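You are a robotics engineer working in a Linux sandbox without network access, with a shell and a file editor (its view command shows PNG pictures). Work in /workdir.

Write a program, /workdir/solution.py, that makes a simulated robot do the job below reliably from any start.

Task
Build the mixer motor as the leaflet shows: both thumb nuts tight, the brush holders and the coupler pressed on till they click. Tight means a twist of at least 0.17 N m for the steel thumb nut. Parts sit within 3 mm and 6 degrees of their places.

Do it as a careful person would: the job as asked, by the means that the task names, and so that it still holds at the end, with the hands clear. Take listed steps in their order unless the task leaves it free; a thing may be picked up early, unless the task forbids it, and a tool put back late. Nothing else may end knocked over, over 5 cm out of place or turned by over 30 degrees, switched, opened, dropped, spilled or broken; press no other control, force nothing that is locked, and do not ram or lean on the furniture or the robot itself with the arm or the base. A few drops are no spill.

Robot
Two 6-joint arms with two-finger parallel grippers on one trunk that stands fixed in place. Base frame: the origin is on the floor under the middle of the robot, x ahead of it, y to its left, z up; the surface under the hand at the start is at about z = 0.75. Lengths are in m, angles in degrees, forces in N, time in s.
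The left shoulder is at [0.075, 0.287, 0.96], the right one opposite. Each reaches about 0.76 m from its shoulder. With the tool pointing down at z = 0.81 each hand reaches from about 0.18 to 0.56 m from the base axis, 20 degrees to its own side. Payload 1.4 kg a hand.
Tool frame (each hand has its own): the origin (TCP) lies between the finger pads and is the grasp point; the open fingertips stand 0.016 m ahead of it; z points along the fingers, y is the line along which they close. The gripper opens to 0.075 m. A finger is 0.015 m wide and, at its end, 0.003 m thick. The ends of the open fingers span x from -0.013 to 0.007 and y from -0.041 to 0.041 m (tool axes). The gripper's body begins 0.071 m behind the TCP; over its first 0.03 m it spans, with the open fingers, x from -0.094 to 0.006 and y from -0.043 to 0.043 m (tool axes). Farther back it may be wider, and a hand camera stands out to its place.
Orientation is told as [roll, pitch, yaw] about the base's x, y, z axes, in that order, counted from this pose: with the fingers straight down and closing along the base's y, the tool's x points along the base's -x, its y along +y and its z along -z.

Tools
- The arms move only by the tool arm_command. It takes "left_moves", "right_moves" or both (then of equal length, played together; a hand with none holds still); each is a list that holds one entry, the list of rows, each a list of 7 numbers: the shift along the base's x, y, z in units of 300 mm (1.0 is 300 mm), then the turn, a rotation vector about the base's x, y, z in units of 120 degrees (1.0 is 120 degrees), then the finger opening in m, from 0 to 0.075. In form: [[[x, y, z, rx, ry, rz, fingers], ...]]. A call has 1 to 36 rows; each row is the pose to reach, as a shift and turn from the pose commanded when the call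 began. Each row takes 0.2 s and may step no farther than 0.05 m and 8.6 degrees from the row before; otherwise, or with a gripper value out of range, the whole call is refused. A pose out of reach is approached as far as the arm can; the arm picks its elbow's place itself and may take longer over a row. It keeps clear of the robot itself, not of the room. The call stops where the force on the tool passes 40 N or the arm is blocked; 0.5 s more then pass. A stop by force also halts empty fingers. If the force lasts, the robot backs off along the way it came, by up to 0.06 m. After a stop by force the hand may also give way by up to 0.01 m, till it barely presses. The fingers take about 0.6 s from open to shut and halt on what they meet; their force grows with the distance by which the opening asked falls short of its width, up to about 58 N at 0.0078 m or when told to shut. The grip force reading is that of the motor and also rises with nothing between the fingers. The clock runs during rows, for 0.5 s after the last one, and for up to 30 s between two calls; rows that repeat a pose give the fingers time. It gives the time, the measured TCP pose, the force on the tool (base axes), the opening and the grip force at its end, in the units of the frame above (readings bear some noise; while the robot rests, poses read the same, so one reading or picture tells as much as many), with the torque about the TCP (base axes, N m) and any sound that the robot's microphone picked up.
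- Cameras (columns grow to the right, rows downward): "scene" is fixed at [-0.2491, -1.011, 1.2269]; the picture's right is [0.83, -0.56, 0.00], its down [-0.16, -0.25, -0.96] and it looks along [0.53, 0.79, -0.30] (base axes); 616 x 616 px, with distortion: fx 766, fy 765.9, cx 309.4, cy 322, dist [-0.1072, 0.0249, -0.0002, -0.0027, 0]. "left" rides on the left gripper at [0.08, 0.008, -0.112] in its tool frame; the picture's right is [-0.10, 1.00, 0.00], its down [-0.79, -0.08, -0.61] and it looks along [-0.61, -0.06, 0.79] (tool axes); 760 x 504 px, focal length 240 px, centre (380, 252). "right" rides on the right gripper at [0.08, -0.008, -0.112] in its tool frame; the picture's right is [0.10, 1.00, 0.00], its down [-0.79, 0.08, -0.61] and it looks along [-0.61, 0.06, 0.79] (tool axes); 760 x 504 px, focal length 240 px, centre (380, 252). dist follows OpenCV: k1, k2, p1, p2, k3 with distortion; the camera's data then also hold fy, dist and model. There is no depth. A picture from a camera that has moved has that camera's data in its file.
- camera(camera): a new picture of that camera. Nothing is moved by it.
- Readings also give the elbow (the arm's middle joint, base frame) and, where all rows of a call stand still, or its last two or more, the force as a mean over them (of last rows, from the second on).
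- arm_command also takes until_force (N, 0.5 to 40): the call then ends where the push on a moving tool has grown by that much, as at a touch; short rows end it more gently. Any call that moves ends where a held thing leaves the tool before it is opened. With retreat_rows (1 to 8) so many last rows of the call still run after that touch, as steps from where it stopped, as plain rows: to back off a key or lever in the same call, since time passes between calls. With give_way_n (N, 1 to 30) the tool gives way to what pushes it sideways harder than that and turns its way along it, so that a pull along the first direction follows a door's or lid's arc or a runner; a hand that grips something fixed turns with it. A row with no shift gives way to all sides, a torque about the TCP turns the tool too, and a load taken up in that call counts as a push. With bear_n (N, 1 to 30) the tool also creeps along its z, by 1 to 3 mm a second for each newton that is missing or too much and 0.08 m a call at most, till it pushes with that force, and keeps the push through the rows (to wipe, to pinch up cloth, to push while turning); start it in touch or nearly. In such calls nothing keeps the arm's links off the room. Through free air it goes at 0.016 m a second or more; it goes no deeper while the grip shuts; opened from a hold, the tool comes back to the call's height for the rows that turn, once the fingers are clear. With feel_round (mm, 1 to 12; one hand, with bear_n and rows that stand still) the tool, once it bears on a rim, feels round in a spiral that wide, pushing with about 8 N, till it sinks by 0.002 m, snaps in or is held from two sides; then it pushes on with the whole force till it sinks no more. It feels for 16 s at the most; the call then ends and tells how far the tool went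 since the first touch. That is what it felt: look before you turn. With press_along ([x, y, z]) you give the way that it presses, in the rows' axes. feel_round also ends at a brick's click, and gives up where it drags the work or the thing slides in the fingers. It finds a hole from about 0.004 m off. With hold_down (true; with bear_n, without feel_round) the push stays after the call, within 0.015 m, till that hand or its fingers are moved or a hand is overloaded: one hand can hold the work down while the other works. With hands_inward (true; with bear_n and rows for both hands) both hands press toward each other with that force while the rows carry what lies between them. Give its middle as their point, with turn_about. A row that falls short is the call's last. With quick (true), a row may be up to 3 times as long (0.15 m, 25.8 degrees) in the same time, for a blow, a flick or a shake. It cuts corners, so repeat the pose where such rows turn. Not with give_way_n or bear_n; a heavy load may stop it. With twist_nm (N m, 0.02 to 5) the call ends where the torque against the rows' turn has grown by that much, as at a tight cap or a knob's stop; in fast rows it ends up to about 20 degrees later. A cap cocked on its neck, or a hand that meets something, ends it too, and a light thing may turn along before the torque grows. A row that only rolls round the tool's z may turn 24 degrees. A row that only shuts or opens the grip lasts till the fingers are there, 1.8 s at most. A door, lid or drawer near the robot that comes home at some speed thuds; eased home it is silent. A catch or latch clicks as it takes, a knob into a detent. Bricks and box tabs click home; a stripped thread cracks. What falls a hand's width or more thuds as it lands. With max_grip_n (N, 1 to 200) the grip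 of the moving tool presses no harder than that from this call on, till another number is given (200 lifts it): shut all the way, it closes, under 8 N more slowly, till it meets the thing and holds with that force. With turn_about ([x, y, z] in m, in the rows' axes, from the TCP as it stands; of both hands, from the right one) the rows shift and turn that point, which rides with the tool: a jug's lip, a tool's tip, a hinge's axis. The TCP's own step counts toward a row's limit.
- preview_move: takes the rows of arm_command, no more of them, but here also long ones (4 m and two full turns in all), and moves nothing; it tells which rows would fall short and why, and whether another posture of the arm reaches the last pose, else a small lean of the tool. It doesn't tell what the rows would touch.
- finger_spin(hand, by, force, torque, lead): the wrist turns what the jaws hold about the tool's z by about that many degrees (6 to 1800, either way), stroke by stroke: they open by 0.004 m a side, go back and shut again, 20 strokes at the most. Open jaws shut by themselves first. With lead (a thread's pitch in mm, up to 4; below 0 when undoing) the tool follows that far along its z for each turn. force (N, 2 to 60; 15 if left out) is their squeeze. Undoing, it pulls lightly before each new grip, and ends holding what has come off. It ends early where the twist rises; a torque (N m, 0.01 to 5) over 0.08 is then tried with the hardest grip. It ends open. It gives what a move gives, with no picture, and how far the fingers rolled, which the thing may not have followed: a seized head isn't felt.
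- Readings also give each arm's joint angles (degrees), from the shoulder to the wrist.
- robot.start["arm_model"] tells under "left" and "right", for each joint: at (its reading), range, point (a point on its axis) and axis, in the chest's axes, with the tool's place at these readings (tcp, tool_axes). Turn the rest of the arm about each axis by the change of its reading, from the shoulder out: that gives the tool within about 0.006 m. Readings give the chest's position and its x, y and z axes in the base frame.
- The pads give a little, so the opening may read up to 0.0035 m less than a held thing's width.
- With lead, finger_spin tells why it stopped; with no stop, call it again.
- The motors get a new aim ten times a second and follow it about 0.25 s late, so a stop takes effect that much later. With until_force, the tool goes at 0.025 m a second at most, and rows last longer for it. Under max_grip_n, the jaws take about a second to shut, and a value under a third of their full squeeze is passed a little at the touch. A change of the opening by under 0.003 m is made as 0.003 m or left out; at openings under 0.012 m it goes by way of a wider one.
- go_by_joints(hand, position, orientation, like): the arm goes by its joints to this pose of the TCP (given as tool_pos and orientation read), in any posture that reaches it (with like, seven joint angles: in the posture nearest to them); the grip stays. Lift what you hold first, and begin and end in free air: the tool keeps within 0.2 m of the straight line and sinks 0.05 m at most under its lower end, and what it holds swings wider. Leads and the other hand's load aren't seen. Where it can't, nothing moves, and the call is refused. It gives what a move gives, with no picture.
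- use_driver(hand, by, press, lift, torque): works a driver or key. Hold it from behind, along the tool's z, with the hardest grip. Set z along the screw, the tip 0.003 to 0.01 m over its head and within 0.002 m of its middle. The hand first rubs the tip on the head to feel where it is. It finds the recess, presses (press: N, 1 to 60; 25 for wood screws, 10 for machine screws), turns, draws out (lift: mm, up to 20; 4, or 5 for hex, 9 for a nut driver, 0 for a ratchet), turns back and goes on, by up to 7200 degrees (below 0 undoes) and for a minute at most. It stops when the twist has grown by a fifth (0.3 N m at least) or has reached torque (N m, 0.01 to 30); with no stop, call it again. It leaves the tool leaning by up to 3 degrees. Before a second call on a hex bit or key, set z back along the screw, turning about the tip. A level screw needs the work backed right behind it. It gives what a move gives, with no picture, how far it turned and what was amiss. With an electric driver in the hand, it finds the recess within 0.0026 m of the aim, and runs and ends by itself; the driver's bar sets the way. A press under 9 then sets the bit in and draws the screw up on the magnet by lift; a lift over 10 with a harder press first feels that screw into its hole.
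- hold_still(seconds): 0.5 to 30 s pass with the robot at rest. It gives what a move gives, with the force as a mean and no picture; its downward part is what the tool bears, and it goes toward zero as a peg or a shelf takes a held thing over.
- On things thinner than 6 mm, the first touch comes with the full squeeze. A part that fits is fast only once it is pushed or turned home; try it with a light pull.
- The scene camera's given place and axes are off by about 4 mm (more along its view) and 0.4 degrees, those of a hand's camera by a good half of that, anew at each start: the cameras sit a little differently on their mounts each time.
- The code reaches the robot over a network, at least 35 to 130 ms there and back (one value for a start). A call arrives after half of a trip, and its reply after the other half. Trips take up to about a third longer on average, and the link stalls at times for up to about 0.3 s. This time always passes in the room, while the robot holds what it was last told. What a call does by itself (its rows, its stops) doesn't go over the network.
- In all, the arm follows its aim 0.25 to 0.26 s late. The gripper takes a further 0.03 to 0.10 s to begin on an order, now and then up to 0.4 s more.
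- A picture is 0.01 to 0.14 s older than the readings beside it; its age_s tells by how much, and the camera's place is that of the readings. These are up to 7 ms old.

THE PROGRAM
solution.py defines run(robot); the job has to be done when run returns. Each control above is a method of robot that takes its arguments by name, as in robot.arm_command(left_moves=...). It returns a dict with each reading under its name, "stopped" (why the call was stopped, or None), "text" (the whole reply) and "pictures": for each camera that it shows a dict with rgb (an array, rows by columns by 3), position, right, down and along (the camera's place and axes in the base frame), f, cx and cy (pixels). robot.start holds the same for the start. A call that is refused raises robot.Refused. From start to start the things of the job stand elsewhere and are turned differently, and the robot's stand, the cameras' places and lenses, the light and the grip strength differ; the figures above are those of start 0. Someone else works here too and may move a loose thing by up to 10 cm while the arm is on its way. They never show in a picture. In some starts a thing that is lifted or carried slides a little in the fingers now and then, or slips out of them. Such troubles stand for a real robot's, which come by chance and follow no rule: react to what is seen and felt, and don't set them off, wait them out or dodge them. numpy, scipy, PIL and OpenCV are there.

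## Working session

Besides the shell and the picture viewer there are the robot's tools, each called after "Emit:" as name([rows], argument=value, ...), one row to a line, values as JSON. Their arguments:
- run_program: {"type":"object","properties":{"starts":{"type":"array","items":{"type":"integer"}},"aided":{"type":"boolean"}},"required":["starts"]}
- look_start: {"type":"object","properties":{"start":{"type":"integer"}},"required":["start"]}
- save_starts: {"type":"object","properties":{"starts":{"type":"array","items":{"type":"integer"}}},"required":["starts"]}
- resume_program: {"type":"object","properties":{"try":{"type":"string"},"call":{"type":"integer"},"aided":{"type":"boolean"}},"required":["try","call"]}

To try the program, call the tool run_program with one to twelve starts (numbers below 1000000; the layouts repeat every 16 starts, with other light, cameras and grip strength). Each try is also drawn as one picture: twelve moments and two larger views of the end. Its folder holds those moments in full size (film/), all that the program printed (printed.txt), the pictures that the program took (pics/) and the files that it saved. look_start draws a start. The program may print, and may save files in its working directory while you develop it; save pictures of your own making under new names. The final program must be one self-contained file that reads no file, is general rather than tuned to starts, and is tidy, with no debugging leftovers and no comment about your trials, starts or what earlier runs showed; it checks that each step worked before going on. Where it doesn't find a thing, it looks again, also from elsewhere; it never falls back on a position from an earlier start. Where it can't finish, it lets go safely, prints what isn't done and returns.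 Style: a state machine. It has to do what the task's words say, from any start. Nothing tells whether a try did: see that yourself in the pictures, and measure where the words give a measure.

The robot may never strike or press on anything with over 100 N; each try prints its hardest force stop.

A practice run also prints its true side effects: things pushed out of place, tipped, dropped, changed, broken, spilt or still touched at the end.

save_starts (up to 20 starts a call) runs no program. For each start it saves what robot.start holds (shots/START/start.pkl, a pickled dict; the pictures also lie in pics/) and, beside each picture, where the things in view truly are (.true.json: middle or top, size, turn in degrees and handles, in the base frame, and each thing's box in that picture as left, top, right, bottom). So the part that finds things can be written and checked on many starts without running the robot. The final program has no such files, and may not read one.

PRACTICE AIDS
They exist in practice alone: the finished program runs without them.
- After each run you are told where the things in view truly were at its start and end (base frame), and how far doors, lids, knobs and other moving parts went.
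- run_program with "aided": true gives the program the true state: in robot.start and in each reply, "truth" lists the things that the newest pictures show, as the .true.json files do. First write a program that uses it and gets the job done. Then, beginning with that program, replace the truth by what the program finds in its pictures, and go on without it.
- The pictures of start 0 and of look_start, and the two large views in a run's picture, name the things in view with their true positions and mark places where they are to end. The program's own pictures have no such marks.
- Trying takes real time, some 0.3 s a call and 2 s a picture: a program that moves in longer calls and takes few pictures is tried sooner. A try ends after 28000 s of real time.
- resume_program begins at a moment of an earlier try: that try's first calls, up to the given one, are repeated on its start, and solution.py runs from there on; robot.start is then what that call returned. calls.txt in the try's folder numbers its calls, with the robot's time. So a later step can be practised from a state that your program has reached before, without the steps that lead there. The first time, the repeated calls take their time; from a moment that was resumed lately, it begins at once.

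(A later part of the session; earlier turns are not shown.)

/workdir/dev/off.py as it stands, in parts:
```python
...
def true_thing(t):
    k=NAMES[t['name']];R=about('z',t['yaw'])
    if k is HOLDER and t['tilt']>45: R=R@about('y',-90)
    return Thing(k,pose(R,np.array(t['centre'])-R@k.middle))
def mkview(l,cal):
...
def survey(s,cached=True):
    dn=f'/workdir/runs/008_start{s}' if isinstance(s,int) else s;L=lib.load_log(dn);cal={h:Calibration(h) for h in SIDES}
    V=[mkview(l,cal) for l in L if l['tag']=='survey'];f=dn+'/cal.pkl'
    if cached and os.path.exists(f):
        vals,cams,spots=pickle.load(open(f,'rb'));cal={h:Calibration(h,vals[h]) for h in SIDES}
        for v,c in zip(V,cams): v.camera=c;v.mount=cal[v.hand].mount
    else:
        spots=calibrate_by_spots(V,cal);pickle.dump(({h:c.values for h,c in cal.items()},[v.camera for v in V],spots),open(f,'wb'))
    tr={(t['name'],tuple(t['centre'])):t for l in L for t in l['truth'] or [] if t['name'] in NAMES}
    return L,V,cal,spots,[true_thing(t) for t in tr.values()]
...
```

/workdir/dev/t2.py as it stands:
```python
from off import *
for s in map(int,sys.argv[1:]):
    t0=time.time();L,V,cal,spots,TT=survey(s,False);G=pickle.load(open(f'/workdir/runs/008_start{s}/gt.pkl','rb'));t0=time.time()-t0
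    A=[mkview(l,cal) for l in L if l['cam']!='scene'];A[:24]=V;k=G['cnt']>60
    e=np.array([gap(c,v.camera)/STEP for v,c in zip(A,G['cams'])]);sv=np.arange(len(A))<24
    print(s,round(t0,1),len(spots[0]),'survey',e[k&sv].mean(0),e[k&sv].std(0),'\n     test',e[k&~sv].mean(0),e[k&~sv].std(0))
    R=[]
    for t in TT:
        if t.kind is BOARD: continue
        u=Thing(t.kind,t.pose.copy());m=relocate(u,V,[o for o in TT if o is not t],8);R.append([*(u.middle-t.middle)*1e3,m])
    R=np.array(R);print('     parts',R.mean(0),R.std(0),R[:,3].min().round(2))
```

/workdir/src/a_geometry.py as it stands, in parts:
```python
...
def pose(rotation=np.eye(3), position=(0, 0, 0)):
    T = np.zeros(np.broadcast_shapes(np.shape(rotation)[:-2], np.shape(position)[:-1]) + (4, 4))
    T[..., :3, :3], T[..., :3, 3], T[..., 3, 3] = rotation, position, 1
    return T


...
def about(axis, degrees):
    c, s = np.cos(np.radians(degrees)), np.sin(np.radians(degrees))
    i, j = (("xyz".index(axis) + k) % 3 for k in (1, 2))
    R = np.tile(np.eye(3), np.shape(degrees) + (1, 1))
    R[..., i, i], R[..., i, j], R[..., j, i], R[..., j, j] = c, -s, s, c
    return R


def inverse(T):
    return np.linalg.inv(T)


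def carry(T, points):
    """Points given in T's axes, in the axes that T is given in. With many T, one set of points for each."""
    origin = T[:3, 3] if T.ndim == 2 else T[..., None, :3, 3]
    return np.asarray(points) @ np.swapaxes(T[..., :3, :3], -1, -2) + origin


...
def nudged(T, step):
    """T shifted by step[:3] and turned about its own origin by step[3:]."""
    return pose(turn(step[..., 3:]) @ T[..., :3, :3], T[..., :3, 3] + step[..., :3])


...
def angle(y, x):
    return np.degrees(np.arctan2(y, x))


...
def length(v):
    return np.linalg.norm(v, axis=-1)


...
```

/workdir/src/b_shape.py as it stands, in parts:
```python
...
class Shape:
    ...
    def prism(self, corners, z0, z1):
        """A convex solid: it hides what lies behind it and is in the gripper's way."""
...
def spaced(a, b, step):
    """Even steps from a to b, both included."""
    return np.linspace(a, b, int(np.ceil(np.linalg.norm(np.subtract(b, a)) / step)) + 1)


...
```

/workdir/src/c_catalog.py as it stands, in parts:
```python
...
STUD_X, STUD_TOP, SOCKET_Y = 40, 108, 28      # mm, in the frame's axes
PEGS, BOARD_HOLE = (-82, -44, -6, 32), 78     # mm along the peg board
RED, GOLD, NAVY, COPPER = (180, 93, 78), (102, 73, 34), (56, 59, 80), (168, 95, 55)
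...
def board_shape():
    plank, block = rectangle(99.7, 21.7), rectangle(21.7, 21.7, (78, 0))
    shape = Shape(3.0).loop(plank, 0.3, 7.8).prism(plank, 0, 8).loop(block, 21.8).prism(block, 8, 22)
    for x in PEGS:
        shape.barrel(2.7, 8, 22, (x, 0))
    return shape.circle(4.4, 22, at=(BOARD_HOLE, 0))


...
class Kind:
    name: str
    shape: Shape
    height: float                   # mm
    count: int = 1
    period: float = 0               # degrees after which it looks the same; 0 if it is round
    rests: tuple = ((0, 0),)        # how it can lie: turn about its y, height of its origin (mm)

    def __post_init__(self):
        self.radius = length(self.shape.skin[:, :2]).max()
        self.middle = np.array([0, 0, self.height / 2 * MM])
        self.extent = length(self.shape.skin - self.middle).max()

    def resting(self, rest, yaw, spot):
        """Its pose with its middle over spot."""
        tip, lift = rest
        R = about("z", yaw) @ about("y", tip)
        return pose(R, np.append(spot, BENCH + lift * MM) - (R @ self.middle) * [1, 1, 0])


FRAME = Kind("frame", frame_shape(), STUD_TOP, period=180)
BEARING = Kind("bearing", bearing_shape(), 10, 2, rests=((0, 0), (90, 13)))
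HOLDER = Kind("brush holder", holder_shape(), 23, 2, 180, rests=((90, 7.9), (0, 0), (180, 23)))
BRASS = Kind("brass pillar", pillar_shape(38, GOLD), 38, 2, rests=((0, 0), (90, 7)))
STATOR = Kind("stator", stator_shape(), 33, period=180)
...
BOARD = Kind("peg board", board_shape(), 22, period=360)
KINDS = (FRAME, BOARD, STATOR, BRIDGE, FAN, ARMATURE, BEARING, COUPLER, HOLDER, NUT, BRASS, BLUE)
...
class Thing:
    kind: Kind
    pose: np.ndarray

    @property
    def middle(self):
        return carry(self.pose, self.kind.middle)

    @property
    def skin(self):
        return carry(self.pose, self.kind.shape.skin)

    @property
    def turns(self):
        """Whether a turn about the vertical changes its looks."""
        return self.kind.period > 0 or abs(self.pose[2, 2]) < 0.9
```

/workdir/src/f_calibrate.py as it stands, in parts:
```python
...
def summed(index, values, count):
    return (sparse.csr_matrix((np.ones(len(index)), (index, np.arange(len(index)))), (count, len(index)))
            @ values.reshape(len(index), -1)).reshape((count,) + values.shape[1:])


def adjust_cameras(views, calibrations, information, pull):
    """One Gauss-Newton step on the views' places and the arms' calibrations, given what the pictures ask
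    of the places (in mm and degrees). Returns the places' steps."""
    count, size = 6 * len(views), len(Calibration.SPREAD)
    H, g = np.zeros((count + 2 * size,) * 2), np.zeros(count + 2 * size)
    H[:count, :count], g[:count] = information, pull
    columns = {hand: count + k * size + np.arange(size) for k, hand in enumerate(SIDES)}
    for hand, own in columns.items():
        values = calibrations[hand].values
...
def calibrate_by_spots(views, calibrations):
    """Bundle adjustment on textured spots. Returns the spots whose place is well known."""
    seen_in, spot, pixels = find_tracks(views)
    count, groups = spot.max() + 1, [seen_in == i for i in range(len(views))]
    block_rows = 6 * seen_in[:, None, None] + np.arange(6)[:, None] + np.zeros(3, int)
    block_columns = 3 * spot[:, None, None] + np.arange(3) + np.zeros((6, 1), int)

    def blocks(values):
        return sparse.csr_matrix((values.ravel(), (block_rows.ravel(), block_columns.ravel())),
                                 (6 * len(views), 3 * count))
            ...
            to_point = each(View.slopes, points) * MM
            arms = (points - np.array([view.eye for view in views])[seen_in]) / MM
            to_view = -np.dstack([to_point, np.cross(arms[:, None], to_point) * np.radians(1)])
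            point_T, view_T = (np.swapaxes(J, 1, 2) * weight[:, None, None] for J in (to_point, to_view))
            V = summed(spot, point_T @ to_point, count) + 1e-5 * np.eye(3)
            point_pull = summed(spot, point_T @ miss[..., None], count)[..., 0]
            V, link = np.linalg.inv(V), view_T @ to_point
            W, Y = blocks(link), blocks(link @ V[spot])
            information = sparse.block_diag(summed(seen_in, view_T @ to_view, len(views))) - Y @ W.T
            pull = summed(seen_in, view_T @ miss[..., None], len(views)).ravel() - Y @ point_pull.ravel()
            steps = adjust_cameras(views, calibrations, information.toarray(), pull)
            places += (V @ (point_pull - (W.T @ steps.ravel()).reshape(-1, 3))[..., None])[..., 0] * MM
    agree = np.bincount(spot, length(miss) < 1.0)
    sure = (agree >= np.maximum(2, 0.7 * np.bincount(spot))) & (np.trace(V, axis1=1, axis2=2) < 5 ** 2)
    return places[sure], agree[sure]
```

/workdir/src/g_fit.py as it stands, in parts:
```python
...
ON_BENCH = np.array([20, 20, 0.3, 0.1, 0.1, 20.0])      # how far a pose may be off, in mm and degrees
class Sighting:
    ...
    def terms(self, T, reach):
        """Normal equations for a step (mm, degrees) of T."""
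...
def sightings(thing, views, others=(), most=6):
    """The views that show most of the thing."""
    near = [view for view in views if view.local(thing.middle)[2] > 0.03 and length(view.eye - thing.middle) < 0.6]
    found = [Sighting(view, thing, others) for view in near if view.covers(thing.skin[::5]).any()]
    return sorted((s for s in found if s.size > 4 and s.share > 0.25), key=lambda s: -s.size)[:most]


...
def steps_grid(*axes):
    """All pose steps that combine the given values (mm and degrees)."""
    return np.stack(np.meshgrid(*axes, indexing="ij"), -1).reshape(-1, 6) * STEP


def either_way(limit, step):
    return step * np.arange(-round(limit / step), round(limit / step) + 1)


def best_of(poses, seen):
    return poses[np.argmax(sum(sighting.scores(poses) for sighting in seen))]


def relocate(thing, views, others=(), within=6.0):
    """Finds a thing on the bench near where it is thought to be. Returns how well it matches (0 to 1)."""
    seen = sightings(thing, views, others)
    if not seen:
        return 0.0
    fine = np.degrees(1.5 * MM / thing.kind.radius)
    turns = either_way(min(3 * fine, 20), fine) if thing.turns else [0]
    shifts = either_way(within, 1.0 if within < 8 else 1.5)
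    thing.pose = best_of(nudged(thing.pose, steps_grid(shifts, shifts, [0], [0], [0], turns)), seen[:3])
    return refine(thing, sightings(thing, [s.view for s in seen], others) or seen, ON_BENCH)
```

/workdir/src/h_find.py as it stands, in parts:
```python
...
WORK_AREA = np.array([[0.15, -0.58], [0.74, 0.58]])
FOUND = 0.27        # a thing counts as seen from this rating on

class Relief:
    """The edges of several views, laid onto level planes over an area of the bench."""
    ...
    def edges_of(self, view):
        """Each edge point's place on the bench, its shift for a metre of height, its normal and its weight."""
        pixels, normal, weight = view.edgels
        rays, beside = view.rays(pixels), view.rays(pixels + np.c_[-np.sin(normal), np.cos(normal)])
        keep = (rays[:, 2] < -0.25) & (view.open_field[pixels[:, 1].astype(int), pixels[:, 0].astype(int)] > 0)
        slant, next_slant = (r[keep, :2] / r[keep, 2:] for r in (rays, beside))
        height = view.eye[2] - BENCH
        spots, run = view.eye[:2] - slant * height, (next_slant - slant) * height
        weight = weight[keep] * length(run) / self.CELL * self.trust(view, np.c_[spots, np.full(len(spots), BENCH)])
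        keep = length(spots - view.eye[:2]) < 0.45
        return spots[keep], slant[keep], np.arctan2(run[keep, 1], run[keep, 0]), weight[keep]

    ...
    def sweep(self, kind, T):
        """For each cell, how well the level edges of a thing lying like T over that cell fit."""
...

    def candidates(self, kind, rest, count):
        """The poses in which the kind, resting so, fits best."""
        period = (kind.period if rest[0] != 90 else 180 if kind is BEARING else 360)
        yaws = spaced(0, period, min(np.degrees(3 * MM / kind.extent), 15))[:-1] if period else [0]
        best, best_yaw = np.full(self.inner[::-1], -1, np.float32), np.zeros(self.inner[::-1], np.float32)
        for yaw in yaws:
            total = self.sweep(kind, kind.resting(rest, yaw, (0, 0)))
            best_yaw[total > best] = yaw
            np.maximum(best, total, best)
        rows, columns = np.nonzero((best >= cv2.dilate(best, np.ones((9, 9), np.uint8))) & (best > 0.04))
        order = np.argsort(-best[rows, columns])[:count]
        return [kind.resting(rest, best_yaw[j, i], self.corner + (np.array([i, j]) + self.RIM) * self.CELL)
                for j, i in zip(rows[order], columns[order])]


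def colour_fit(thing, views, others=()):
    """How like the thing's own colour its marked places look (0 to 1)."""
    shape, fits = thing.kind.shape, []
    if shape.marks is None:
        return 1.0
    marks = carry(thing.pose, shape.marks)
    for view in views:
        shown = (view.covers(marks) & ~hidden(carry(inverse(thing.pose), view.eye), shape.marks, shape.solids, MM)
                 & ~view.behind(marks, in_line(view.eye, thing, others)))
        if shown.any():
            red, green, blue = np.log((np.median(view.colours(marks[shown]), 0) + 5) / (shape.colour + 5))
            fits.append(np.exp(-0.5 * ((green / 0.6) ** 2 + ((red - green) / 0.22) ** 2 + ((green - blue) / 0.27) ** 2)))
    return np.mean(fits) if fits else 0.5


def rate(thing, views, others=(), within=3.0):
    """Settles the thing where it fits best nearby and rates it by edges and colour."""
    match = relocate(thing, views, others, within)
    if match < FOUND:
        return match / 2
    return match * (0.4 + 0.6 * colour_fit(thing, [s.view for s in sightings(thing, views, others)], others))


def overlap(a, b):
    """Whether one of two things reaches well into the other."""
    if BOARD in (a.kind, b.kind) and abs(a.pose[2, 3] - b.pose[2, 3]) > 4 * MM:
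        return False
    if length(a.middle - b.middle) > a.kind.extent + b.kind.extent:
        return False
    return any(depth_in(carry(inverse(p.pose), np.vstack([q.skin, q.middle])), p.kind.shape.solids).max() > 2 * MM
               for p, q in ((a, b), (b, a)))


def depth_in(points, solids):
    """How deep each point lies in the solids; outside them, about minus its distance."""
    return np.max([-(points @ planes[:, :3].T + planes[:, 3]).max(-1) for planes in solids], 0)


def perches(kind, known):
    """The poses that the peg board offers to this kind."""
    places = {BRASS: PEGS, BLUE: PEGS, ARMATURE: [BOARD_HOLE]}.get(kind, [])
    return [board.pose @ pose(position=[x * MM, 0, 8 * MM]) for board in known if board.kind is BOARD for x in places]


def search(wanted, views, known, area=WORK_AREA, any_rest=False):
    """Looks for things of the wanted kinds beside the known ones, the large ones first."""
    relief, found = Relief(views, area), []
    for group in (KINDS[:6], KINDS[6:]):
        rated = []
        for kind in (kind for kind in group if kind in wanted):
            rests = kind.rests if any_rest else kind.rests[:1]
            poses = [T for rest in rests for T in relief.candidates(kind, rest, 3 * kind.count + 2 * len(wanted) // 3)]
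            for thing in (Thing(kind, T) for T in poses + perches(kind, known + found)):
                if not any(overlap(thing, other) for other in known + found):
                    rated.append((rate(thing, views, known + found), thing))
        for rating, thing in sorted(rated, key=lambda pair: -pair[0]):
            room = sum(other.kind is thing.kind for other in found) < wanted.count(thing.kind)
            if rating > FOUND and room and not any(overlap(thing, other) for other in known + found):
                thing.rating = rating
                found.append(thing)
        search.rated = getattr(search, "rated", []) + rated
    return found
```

View /tmp/v.png

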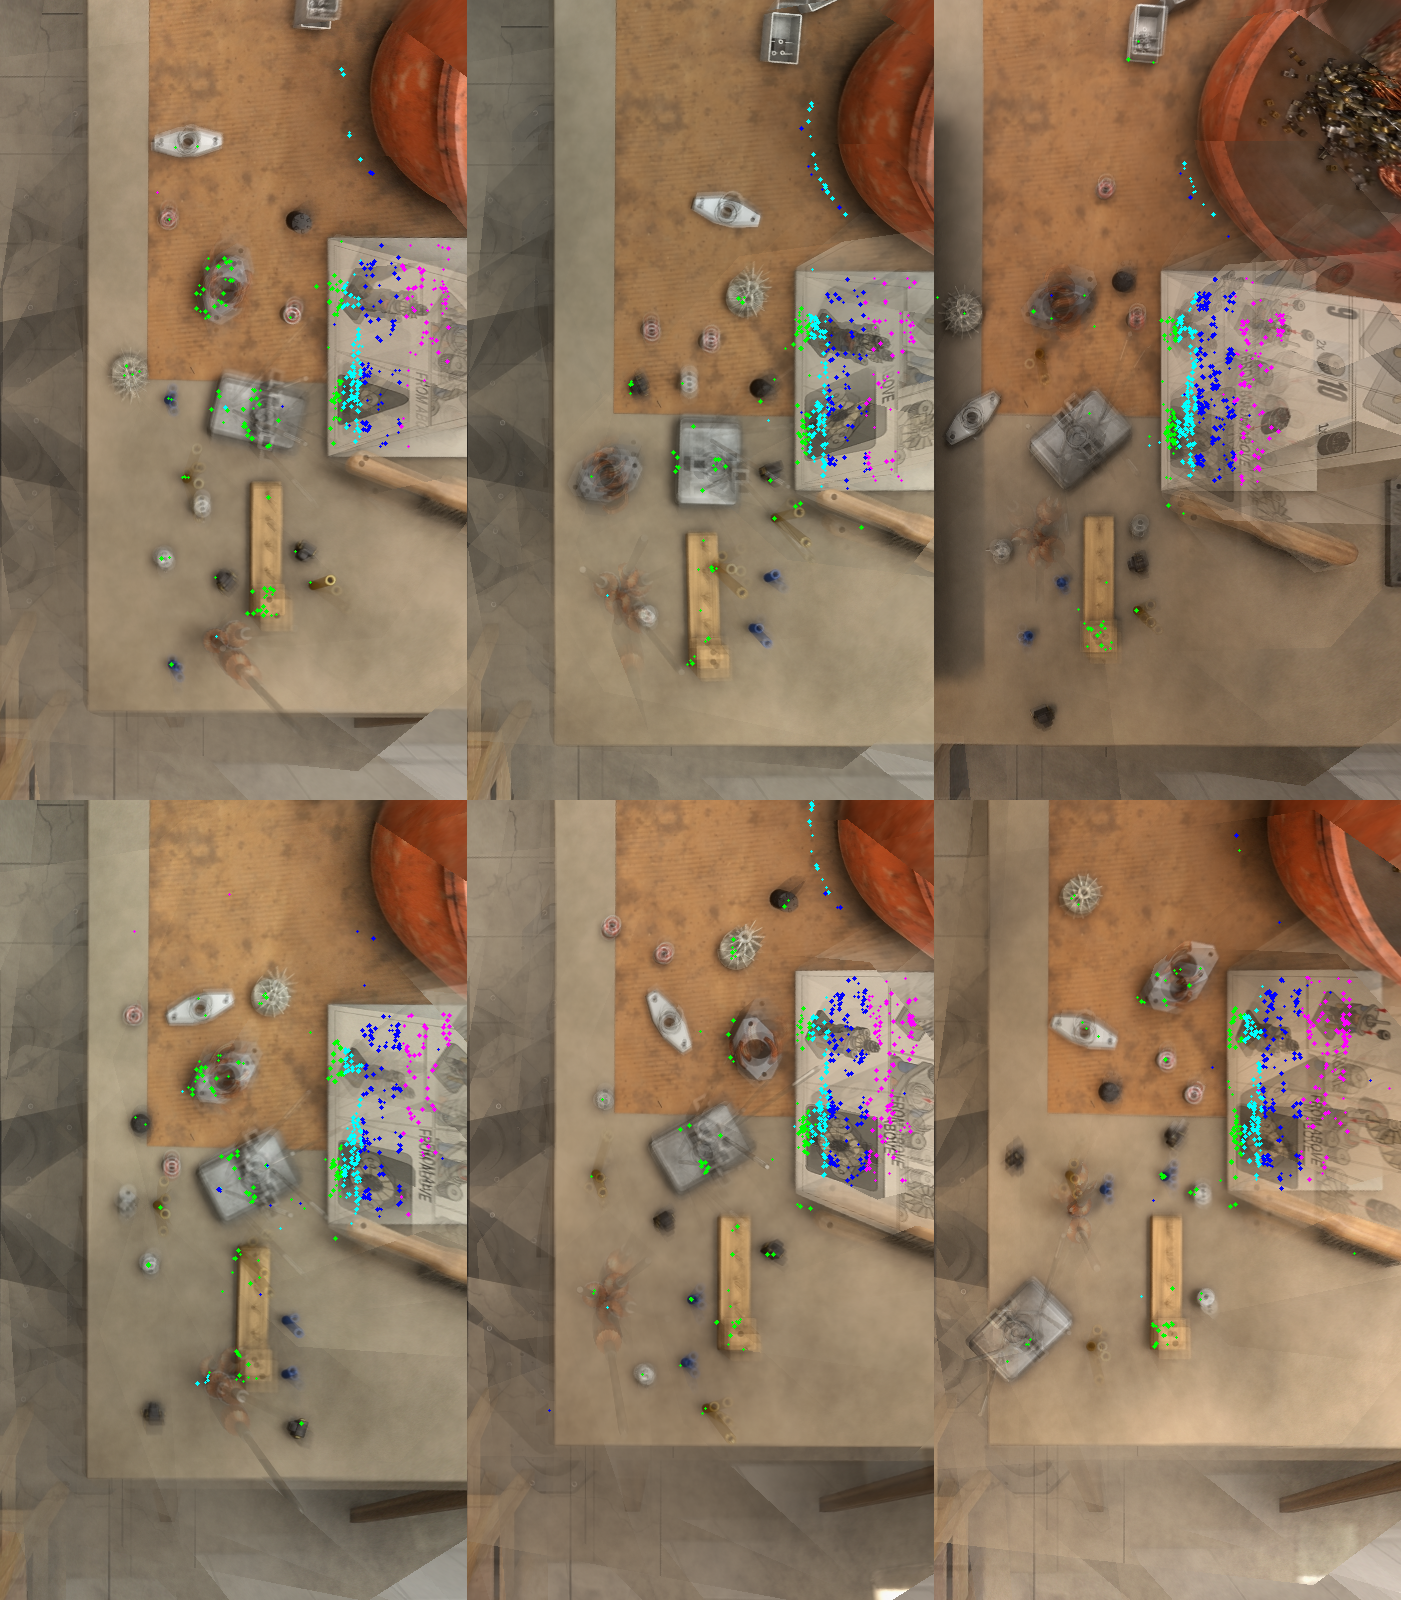

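```bash
cd /workdir; python3 - <<'EOF'
s=open('src/c_catalog.py').read()
s=s.replace('''    kind: Kind
    pose: np.ndarray

''','''    kind: Kind
    pose: np.ndarray
    rest: tuple = (0, 0)

    @property
    def settled(self):
        """Its pose, put exactly at the height and tilt of its rest."""
        return self.kind.resting(self.rest, angle(-self.pose[0, 1], self.pose[1, 1]), self.middle[:2])

''')
s=s.replace("PEGS, BOARD_HOLE = (-82, -44, -6, 32), 78     # mm along the peg board","PLANK = 8                                     # mm, the peg board's thickness")
s=s.replace("for x in PEGS:","for x in (-82, -44, -6, 32):").replace("at=(BOARD_HOLE, 0)","at=(78, 0)").replace(".prism(plank, 0, 8)",".prism(plank, 0, PLANK)")
open('src/c_catalog.py','w').write(s)

s=open('src/f_calibrate.py').read()
s=s.replace('''    """Bundle adjustment on textured spots. Returns the spots whose place is well known."""''','''    """Bundle adjustment on textured spots. Returns the well-known spots, and what they tell of the views' places."""''')
s=s.replace('''            information = sparse.block_diag(summed(seen_in, view_T @ to_view, len(views))) - Y @ W.T
''','''            information = (sparse.block_diag(summed(seen_in, view_T @ to_view, len(views))) - Y @ W.T).toarray()
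''').replace("information.toarray(), pull)","information, pull)")
s=s.replace("    return places[sure], agree[sure]\n","    return places[sure], (information, pull - information @ steps.ravel())\n")
open('src/f_calibrate.py','w').write(s)

s=open('src/g_fit.py').read()
s=s.replace("""    thing.pose = best_of(nudged(thing.pose, steps_grid(""","""    thing.pose = best_of(nudged(thing.settled, steps_grid(""")
s+='''

def calibrate_by_things(views, calibrations, things, earlier):
    """Bundle adjustment on the things' edges, on top of the earlier equations: it ties the views to the bench."""
    seen = [sightings(thing, views, things, 8) for thing in things]
    moved = np.zeros(6 * len(views))
    for reach in (2.5, 2, 1.5, 1.5):
        information, pull, solutions = earlier[0].copy(), earlier[1] - earlier[0] @ moved, []
        for thing, own in zip(things, seen):
            H, link = np.diag(ON_BENCH ** -2.0), np.zeros((len(moved), 6))
            g = H @ (gap(thing.pose, thing.settled) / STEP)
            for sighting in own:
                Hv, gv = sighting.terms(thing.pose, reach)
                lever, at = -np.eye(6), 6 * views.index(sighting.view) + np.arange(6)
                lever[:3, 3:] = np.cross(np.eye(3), thing.pose[:3, 3] - sighting.view.eye) * np.radians(1) / MM
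                information[np.ix_(at, at)] += lever.T @ Hv @ lever
                pull[at] += lever.T @ gv
                H, g, link[at] = H + Hv, g + gv, lever.T @ Hv
            solutions.append(np.linalg.solve(H, np.c_[link.T, g]))
            information, pull = information - link @ solutions[-1][:, :-1], pull - link @ solutions[-1][:, -1]
        steps = adjust_cameras(views, calibrations, information, pull).ravel()
        moved += steps
        for thing, solution in zip(things, solutions):
            thing.pose = nudged(thing.pose, (solution[:, -1] - solution[:, :-1] @ steps) * STEP)
'''
open('src/g_fit.py','w').write(s)

s=open('src/h_find.py').read()
s=s.replace("FOUND = 0.27 ","FOUND = 0.22 ")
s=s.replace("        keep = length(spots - view.eye[:2]) < 0.45\n","        near = (spots > self.corner).all(1) & (spots < self.corner + self.size * self.CELL).all(1)\n        keep = near & (length(spots - view.eye[:2]) < 0.45)\n")
old=s[s.index("    def candidates(self"):s.index("def colour_fit")]
s=s.replace(old,'''    def candidates(self, kind, rest, count):
        """Things of the kind, resting so, where they fit best."""
        period = kind.period if rest[0] != 90 else 180 if kind.reversible else 360
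        yaws = spaced(0, period, min(np.degrees(3 * MM / kind.extent), 15))[:-1] if period else [0]
        best, best_yaw = np.full(self.inner[::-1], -1, np.float32), np.zeros(self.inner[::-1], np.float32)
        for yaw in yaws:
            total = self.sweep(kind, kind.resting(rest, yaw, (0, 0)))
            best_yaw[total > best] = yaw
            np.maximum(best, total, out=best)
        rows, columns = np.nonzero((best >= cv2.dilate(best, np.ones((9, 9), np.uint8))) & (best > 0.04))
        order = np.argsort(-best[rows, columns])[:count]
        spots = self.corner + (np.c_[columns, rows][order] + self.RIM) * self.CELL
        return [Thing(kind, kind.resting(rest, yaw, spot), rest) for yaw, spot in zip(best_yaw[rows, columns][order], spots)]


''')
s=s[:s.index("def perches")]+'''def search(wanted, views, known, area=WORK_AREA, any_rest=False):
    """Looks for things of the wanted kinds beside the known ones, the large ones first."""
    relief, found = Relief(views, area), []
    for group in (KINDS[:2], KINDS[2:6], KINDS[6:]):
        rated, taken = [], known + found
        planks = [(board, Relief(views, bounds(board.skin))) for board in taken if board.kind is BOARD]
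        for kind in (kind for kind in group if kind in wanted):
            for tip, lift in kind.rests if any_rest else kind.rests[:1]:
                things = relief.candidates(kind, (tip, lift), 3 * kind.count + 2 * len(wanted) // 3)
                things += [thing for board, plank in planks for thing in plank.candidates(kind, (tip, lift + PLANK), 2)
                           if within(thing.middle, area) and stands_over(thing, board)]
                rated += [(rate(thing, views, taken), thing) for thing in things if not crowded(thing, taken)]
        for rating, thing in sorted(rated, key=lambda pair: -pair[0]):
            room = sum(other.kind is thing.kind for other in found) < wanted.count(thing.kind)
            if rating > FOUND and room and not crowded(thing, known + found):
                found.append(thing)
    return found


def crowded(thing, others):
    return any(overlap(thing, other) for other in others)


def stands_over(thing, board):
    return depth_in(carry(inverse(board.pose), np.append(thing.middle[:2], BENCH + 4 * MM)), board.kind.shape.solids) > -MM


def bounds(points, margin=0.0):
    return np.array([points[:, :2].min(0) - margin, points[:, :2].max(0) + margin])


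def within(points, area):
    return (points[..., :2] >= area[0]).all(-1) & (points[..., :2] <= area[1]).all(-1)
'''
s=s.replace('''    if BOARD in (a.kind, b.kind) and abs(a.pose[2, 3] - b.pose[2, 3]) > 4 * MM:
        return False
''','''    if b.kind is BOARD and a.rest not in a.kind.rests:
        return False
''')
s=s.replace("def rate(thing, views, others=(), within=3.0):","def rate(thing, views, others=(), reach=3.0):").replace("match = relocate(thing, views, others, within)","match = relocate(thing, views, others, reach)")
open('src/h_find.py','w').write(s)
s=open('src/g_fit.py').read()
s=s.replace("others=(), within=6.0):","others=(), reach=6.0):").replace("either_way(within, 1.0 if within < 8 else 1.5)","either_way(reach, 1.0 if reach < 8 else 1.5)")
open('src/g_fit.py','w').write(s)
s=open('src/c_catalog.py').read()
s=s.replace('''height of its origin (mm)

''','''height of its origin (mm)
    reversible: bool = False        # the same upside down

''')
s=s.replace("rests=((0, 0), (90, 13)))","rests=((0, 0), (90, 13)), reversible=True)").replace("rests=((0, 0), (90, 7)))","rests=((0, 0), (90, 7)), reversible=True)")
open('src/c_catalog.py','w').write(s)
s=open('dev/off.py').read()
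s=s.replace("    return Thing(k,pose(R,np.array(t['centre'])-R@k.middle))","    T=pose(R,np.array(t['centre'])-R@k.middle);rest=(0,8 if T[2,3]>.755 else 0)\n    if k is HOLDER and t['tilt']>45: T=T@pose(about('z',180));rest=k.rests[0]\n    return Thing(k,T,rest)")
s=s.replace("""        spots=calibrate_by_spots(V,cal);pickle""","""        spots,eq=calibrate_by_spots(V,cal);F=search([k for k in KINDS for i in range(k.count)],V,[]);calibrate_by_things(V,cal,F,eq);print('found',len(F));pickle""")
open('dev/off.py','w').write(s)
EOF
cd dev; sed -i 's/len(spots\[0\])/len(spots)/' t2.py; (python3 t2.py 1 4 7 12 > /tmp/a.txt 2>&1 &) ; python3 t2.py 13 14 15; sleep 25; cat /tmp/a.txt
```

```text
found 17
13 14.1 624 survey [-0.73 -0.28  0.69  0.09 -0.12 -0.04] [0.58 0.9  0.77 0.04 0.1  0.03] 
     test [ 0.    0.68  0.82  0.03 -0.12  0.05] [0.21 0.51 0.1  0.03 0.02 0.12]
     parts [-0.4   0.12  0.51  0.58] [1.56 1.88 1.12 0.19] 0.14
found 17
14 13.8 676 survey [-0.19 -0.46  0.68  0.04 -0.06 -0.06] [0.39 0.59 0.44 0.03 0.04 0.04] 
     test [ 0.02 -0.3   0.32  0.06 -0.06 -0.  ] [0.56 0.8  0.55 0.06 0.07 0.11]
     parts [-0.03 -0.2   0.56  0.57] [1.67 2.47 1.12 0.2 ] 0.11
found 17
15 12.7 611 survey [ 0.2   0.53  0.56 -0.03  0.05 -0.04] [0.36 0.61 0.45 0.04 0.06 0.03] 
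     test [ 0.28  0.8   0.35  0.02  0.03 -0.01] [0.55 0.7  0.23 0.03 0.05 0.13]
     parts [-0.38  0.74  0.53  0.53] [1.62 1.89 1.11 0.18] 0.11
found 17
1 14.0 514 survey [ 0.44 -0.45  1.07  0.11  0.1  -0.01] [0.35 0.68 0.75 0.05 0.1  0.02] 
     test [ 0.67 -0.38  0.73  0.1   0.09 -0.03] [2.11 0.91 0.33 0.04 0.13 0.1 ]
     parts [0.95 0.06 0.56 0.56] [2.14 2.41 1.19 0.19] 0.14
found 17
4 14.8 539 survey [-0.62 -0.53  0.98  0.04  0.03  0.  ] [0.57 1.03 0.42 0.06 0.09 0.05] 
     test [-0.58 -0.28  1.13  0.04 -0.01  0.02] [0.72 0.92 0.28 0.06 0.1  0.11]
     parts [-0.33 -0.41  0.06  0.55] [0.79 1.4  2.35 0.2 ] 0.08
found 17
7 13.2 724 survey [ 0.63  0.33  0.22 -0.07  0.12  0.02] [0.33 0.69 0.65 0.06 0.06 0.05] 
     test [ 0.32  0.62  0.26 -0.02  0.16  0.02] [0.34 0.99 0.42 0.04 0.04 0.14]
     parts [0.38 0.29 0.53 0.59] [2.05 1.47 1.17 0.18] 0.14
found 17
12 13.3 562 survey [-0.7   0.07  1.11  0.1  -0.08 -0.06] [0.36 0.96 0.55 0.06 0.04 0.04] 
     test [-0.38 -0.53  1.15  0.08  0.01 -0.04] [0.91 0.66 0.62 0.07 0.15 0.11]
     parts [-0.36  0.59  0.05  0.52] [1.45 1.95 2.34 0.18] 0.1
```

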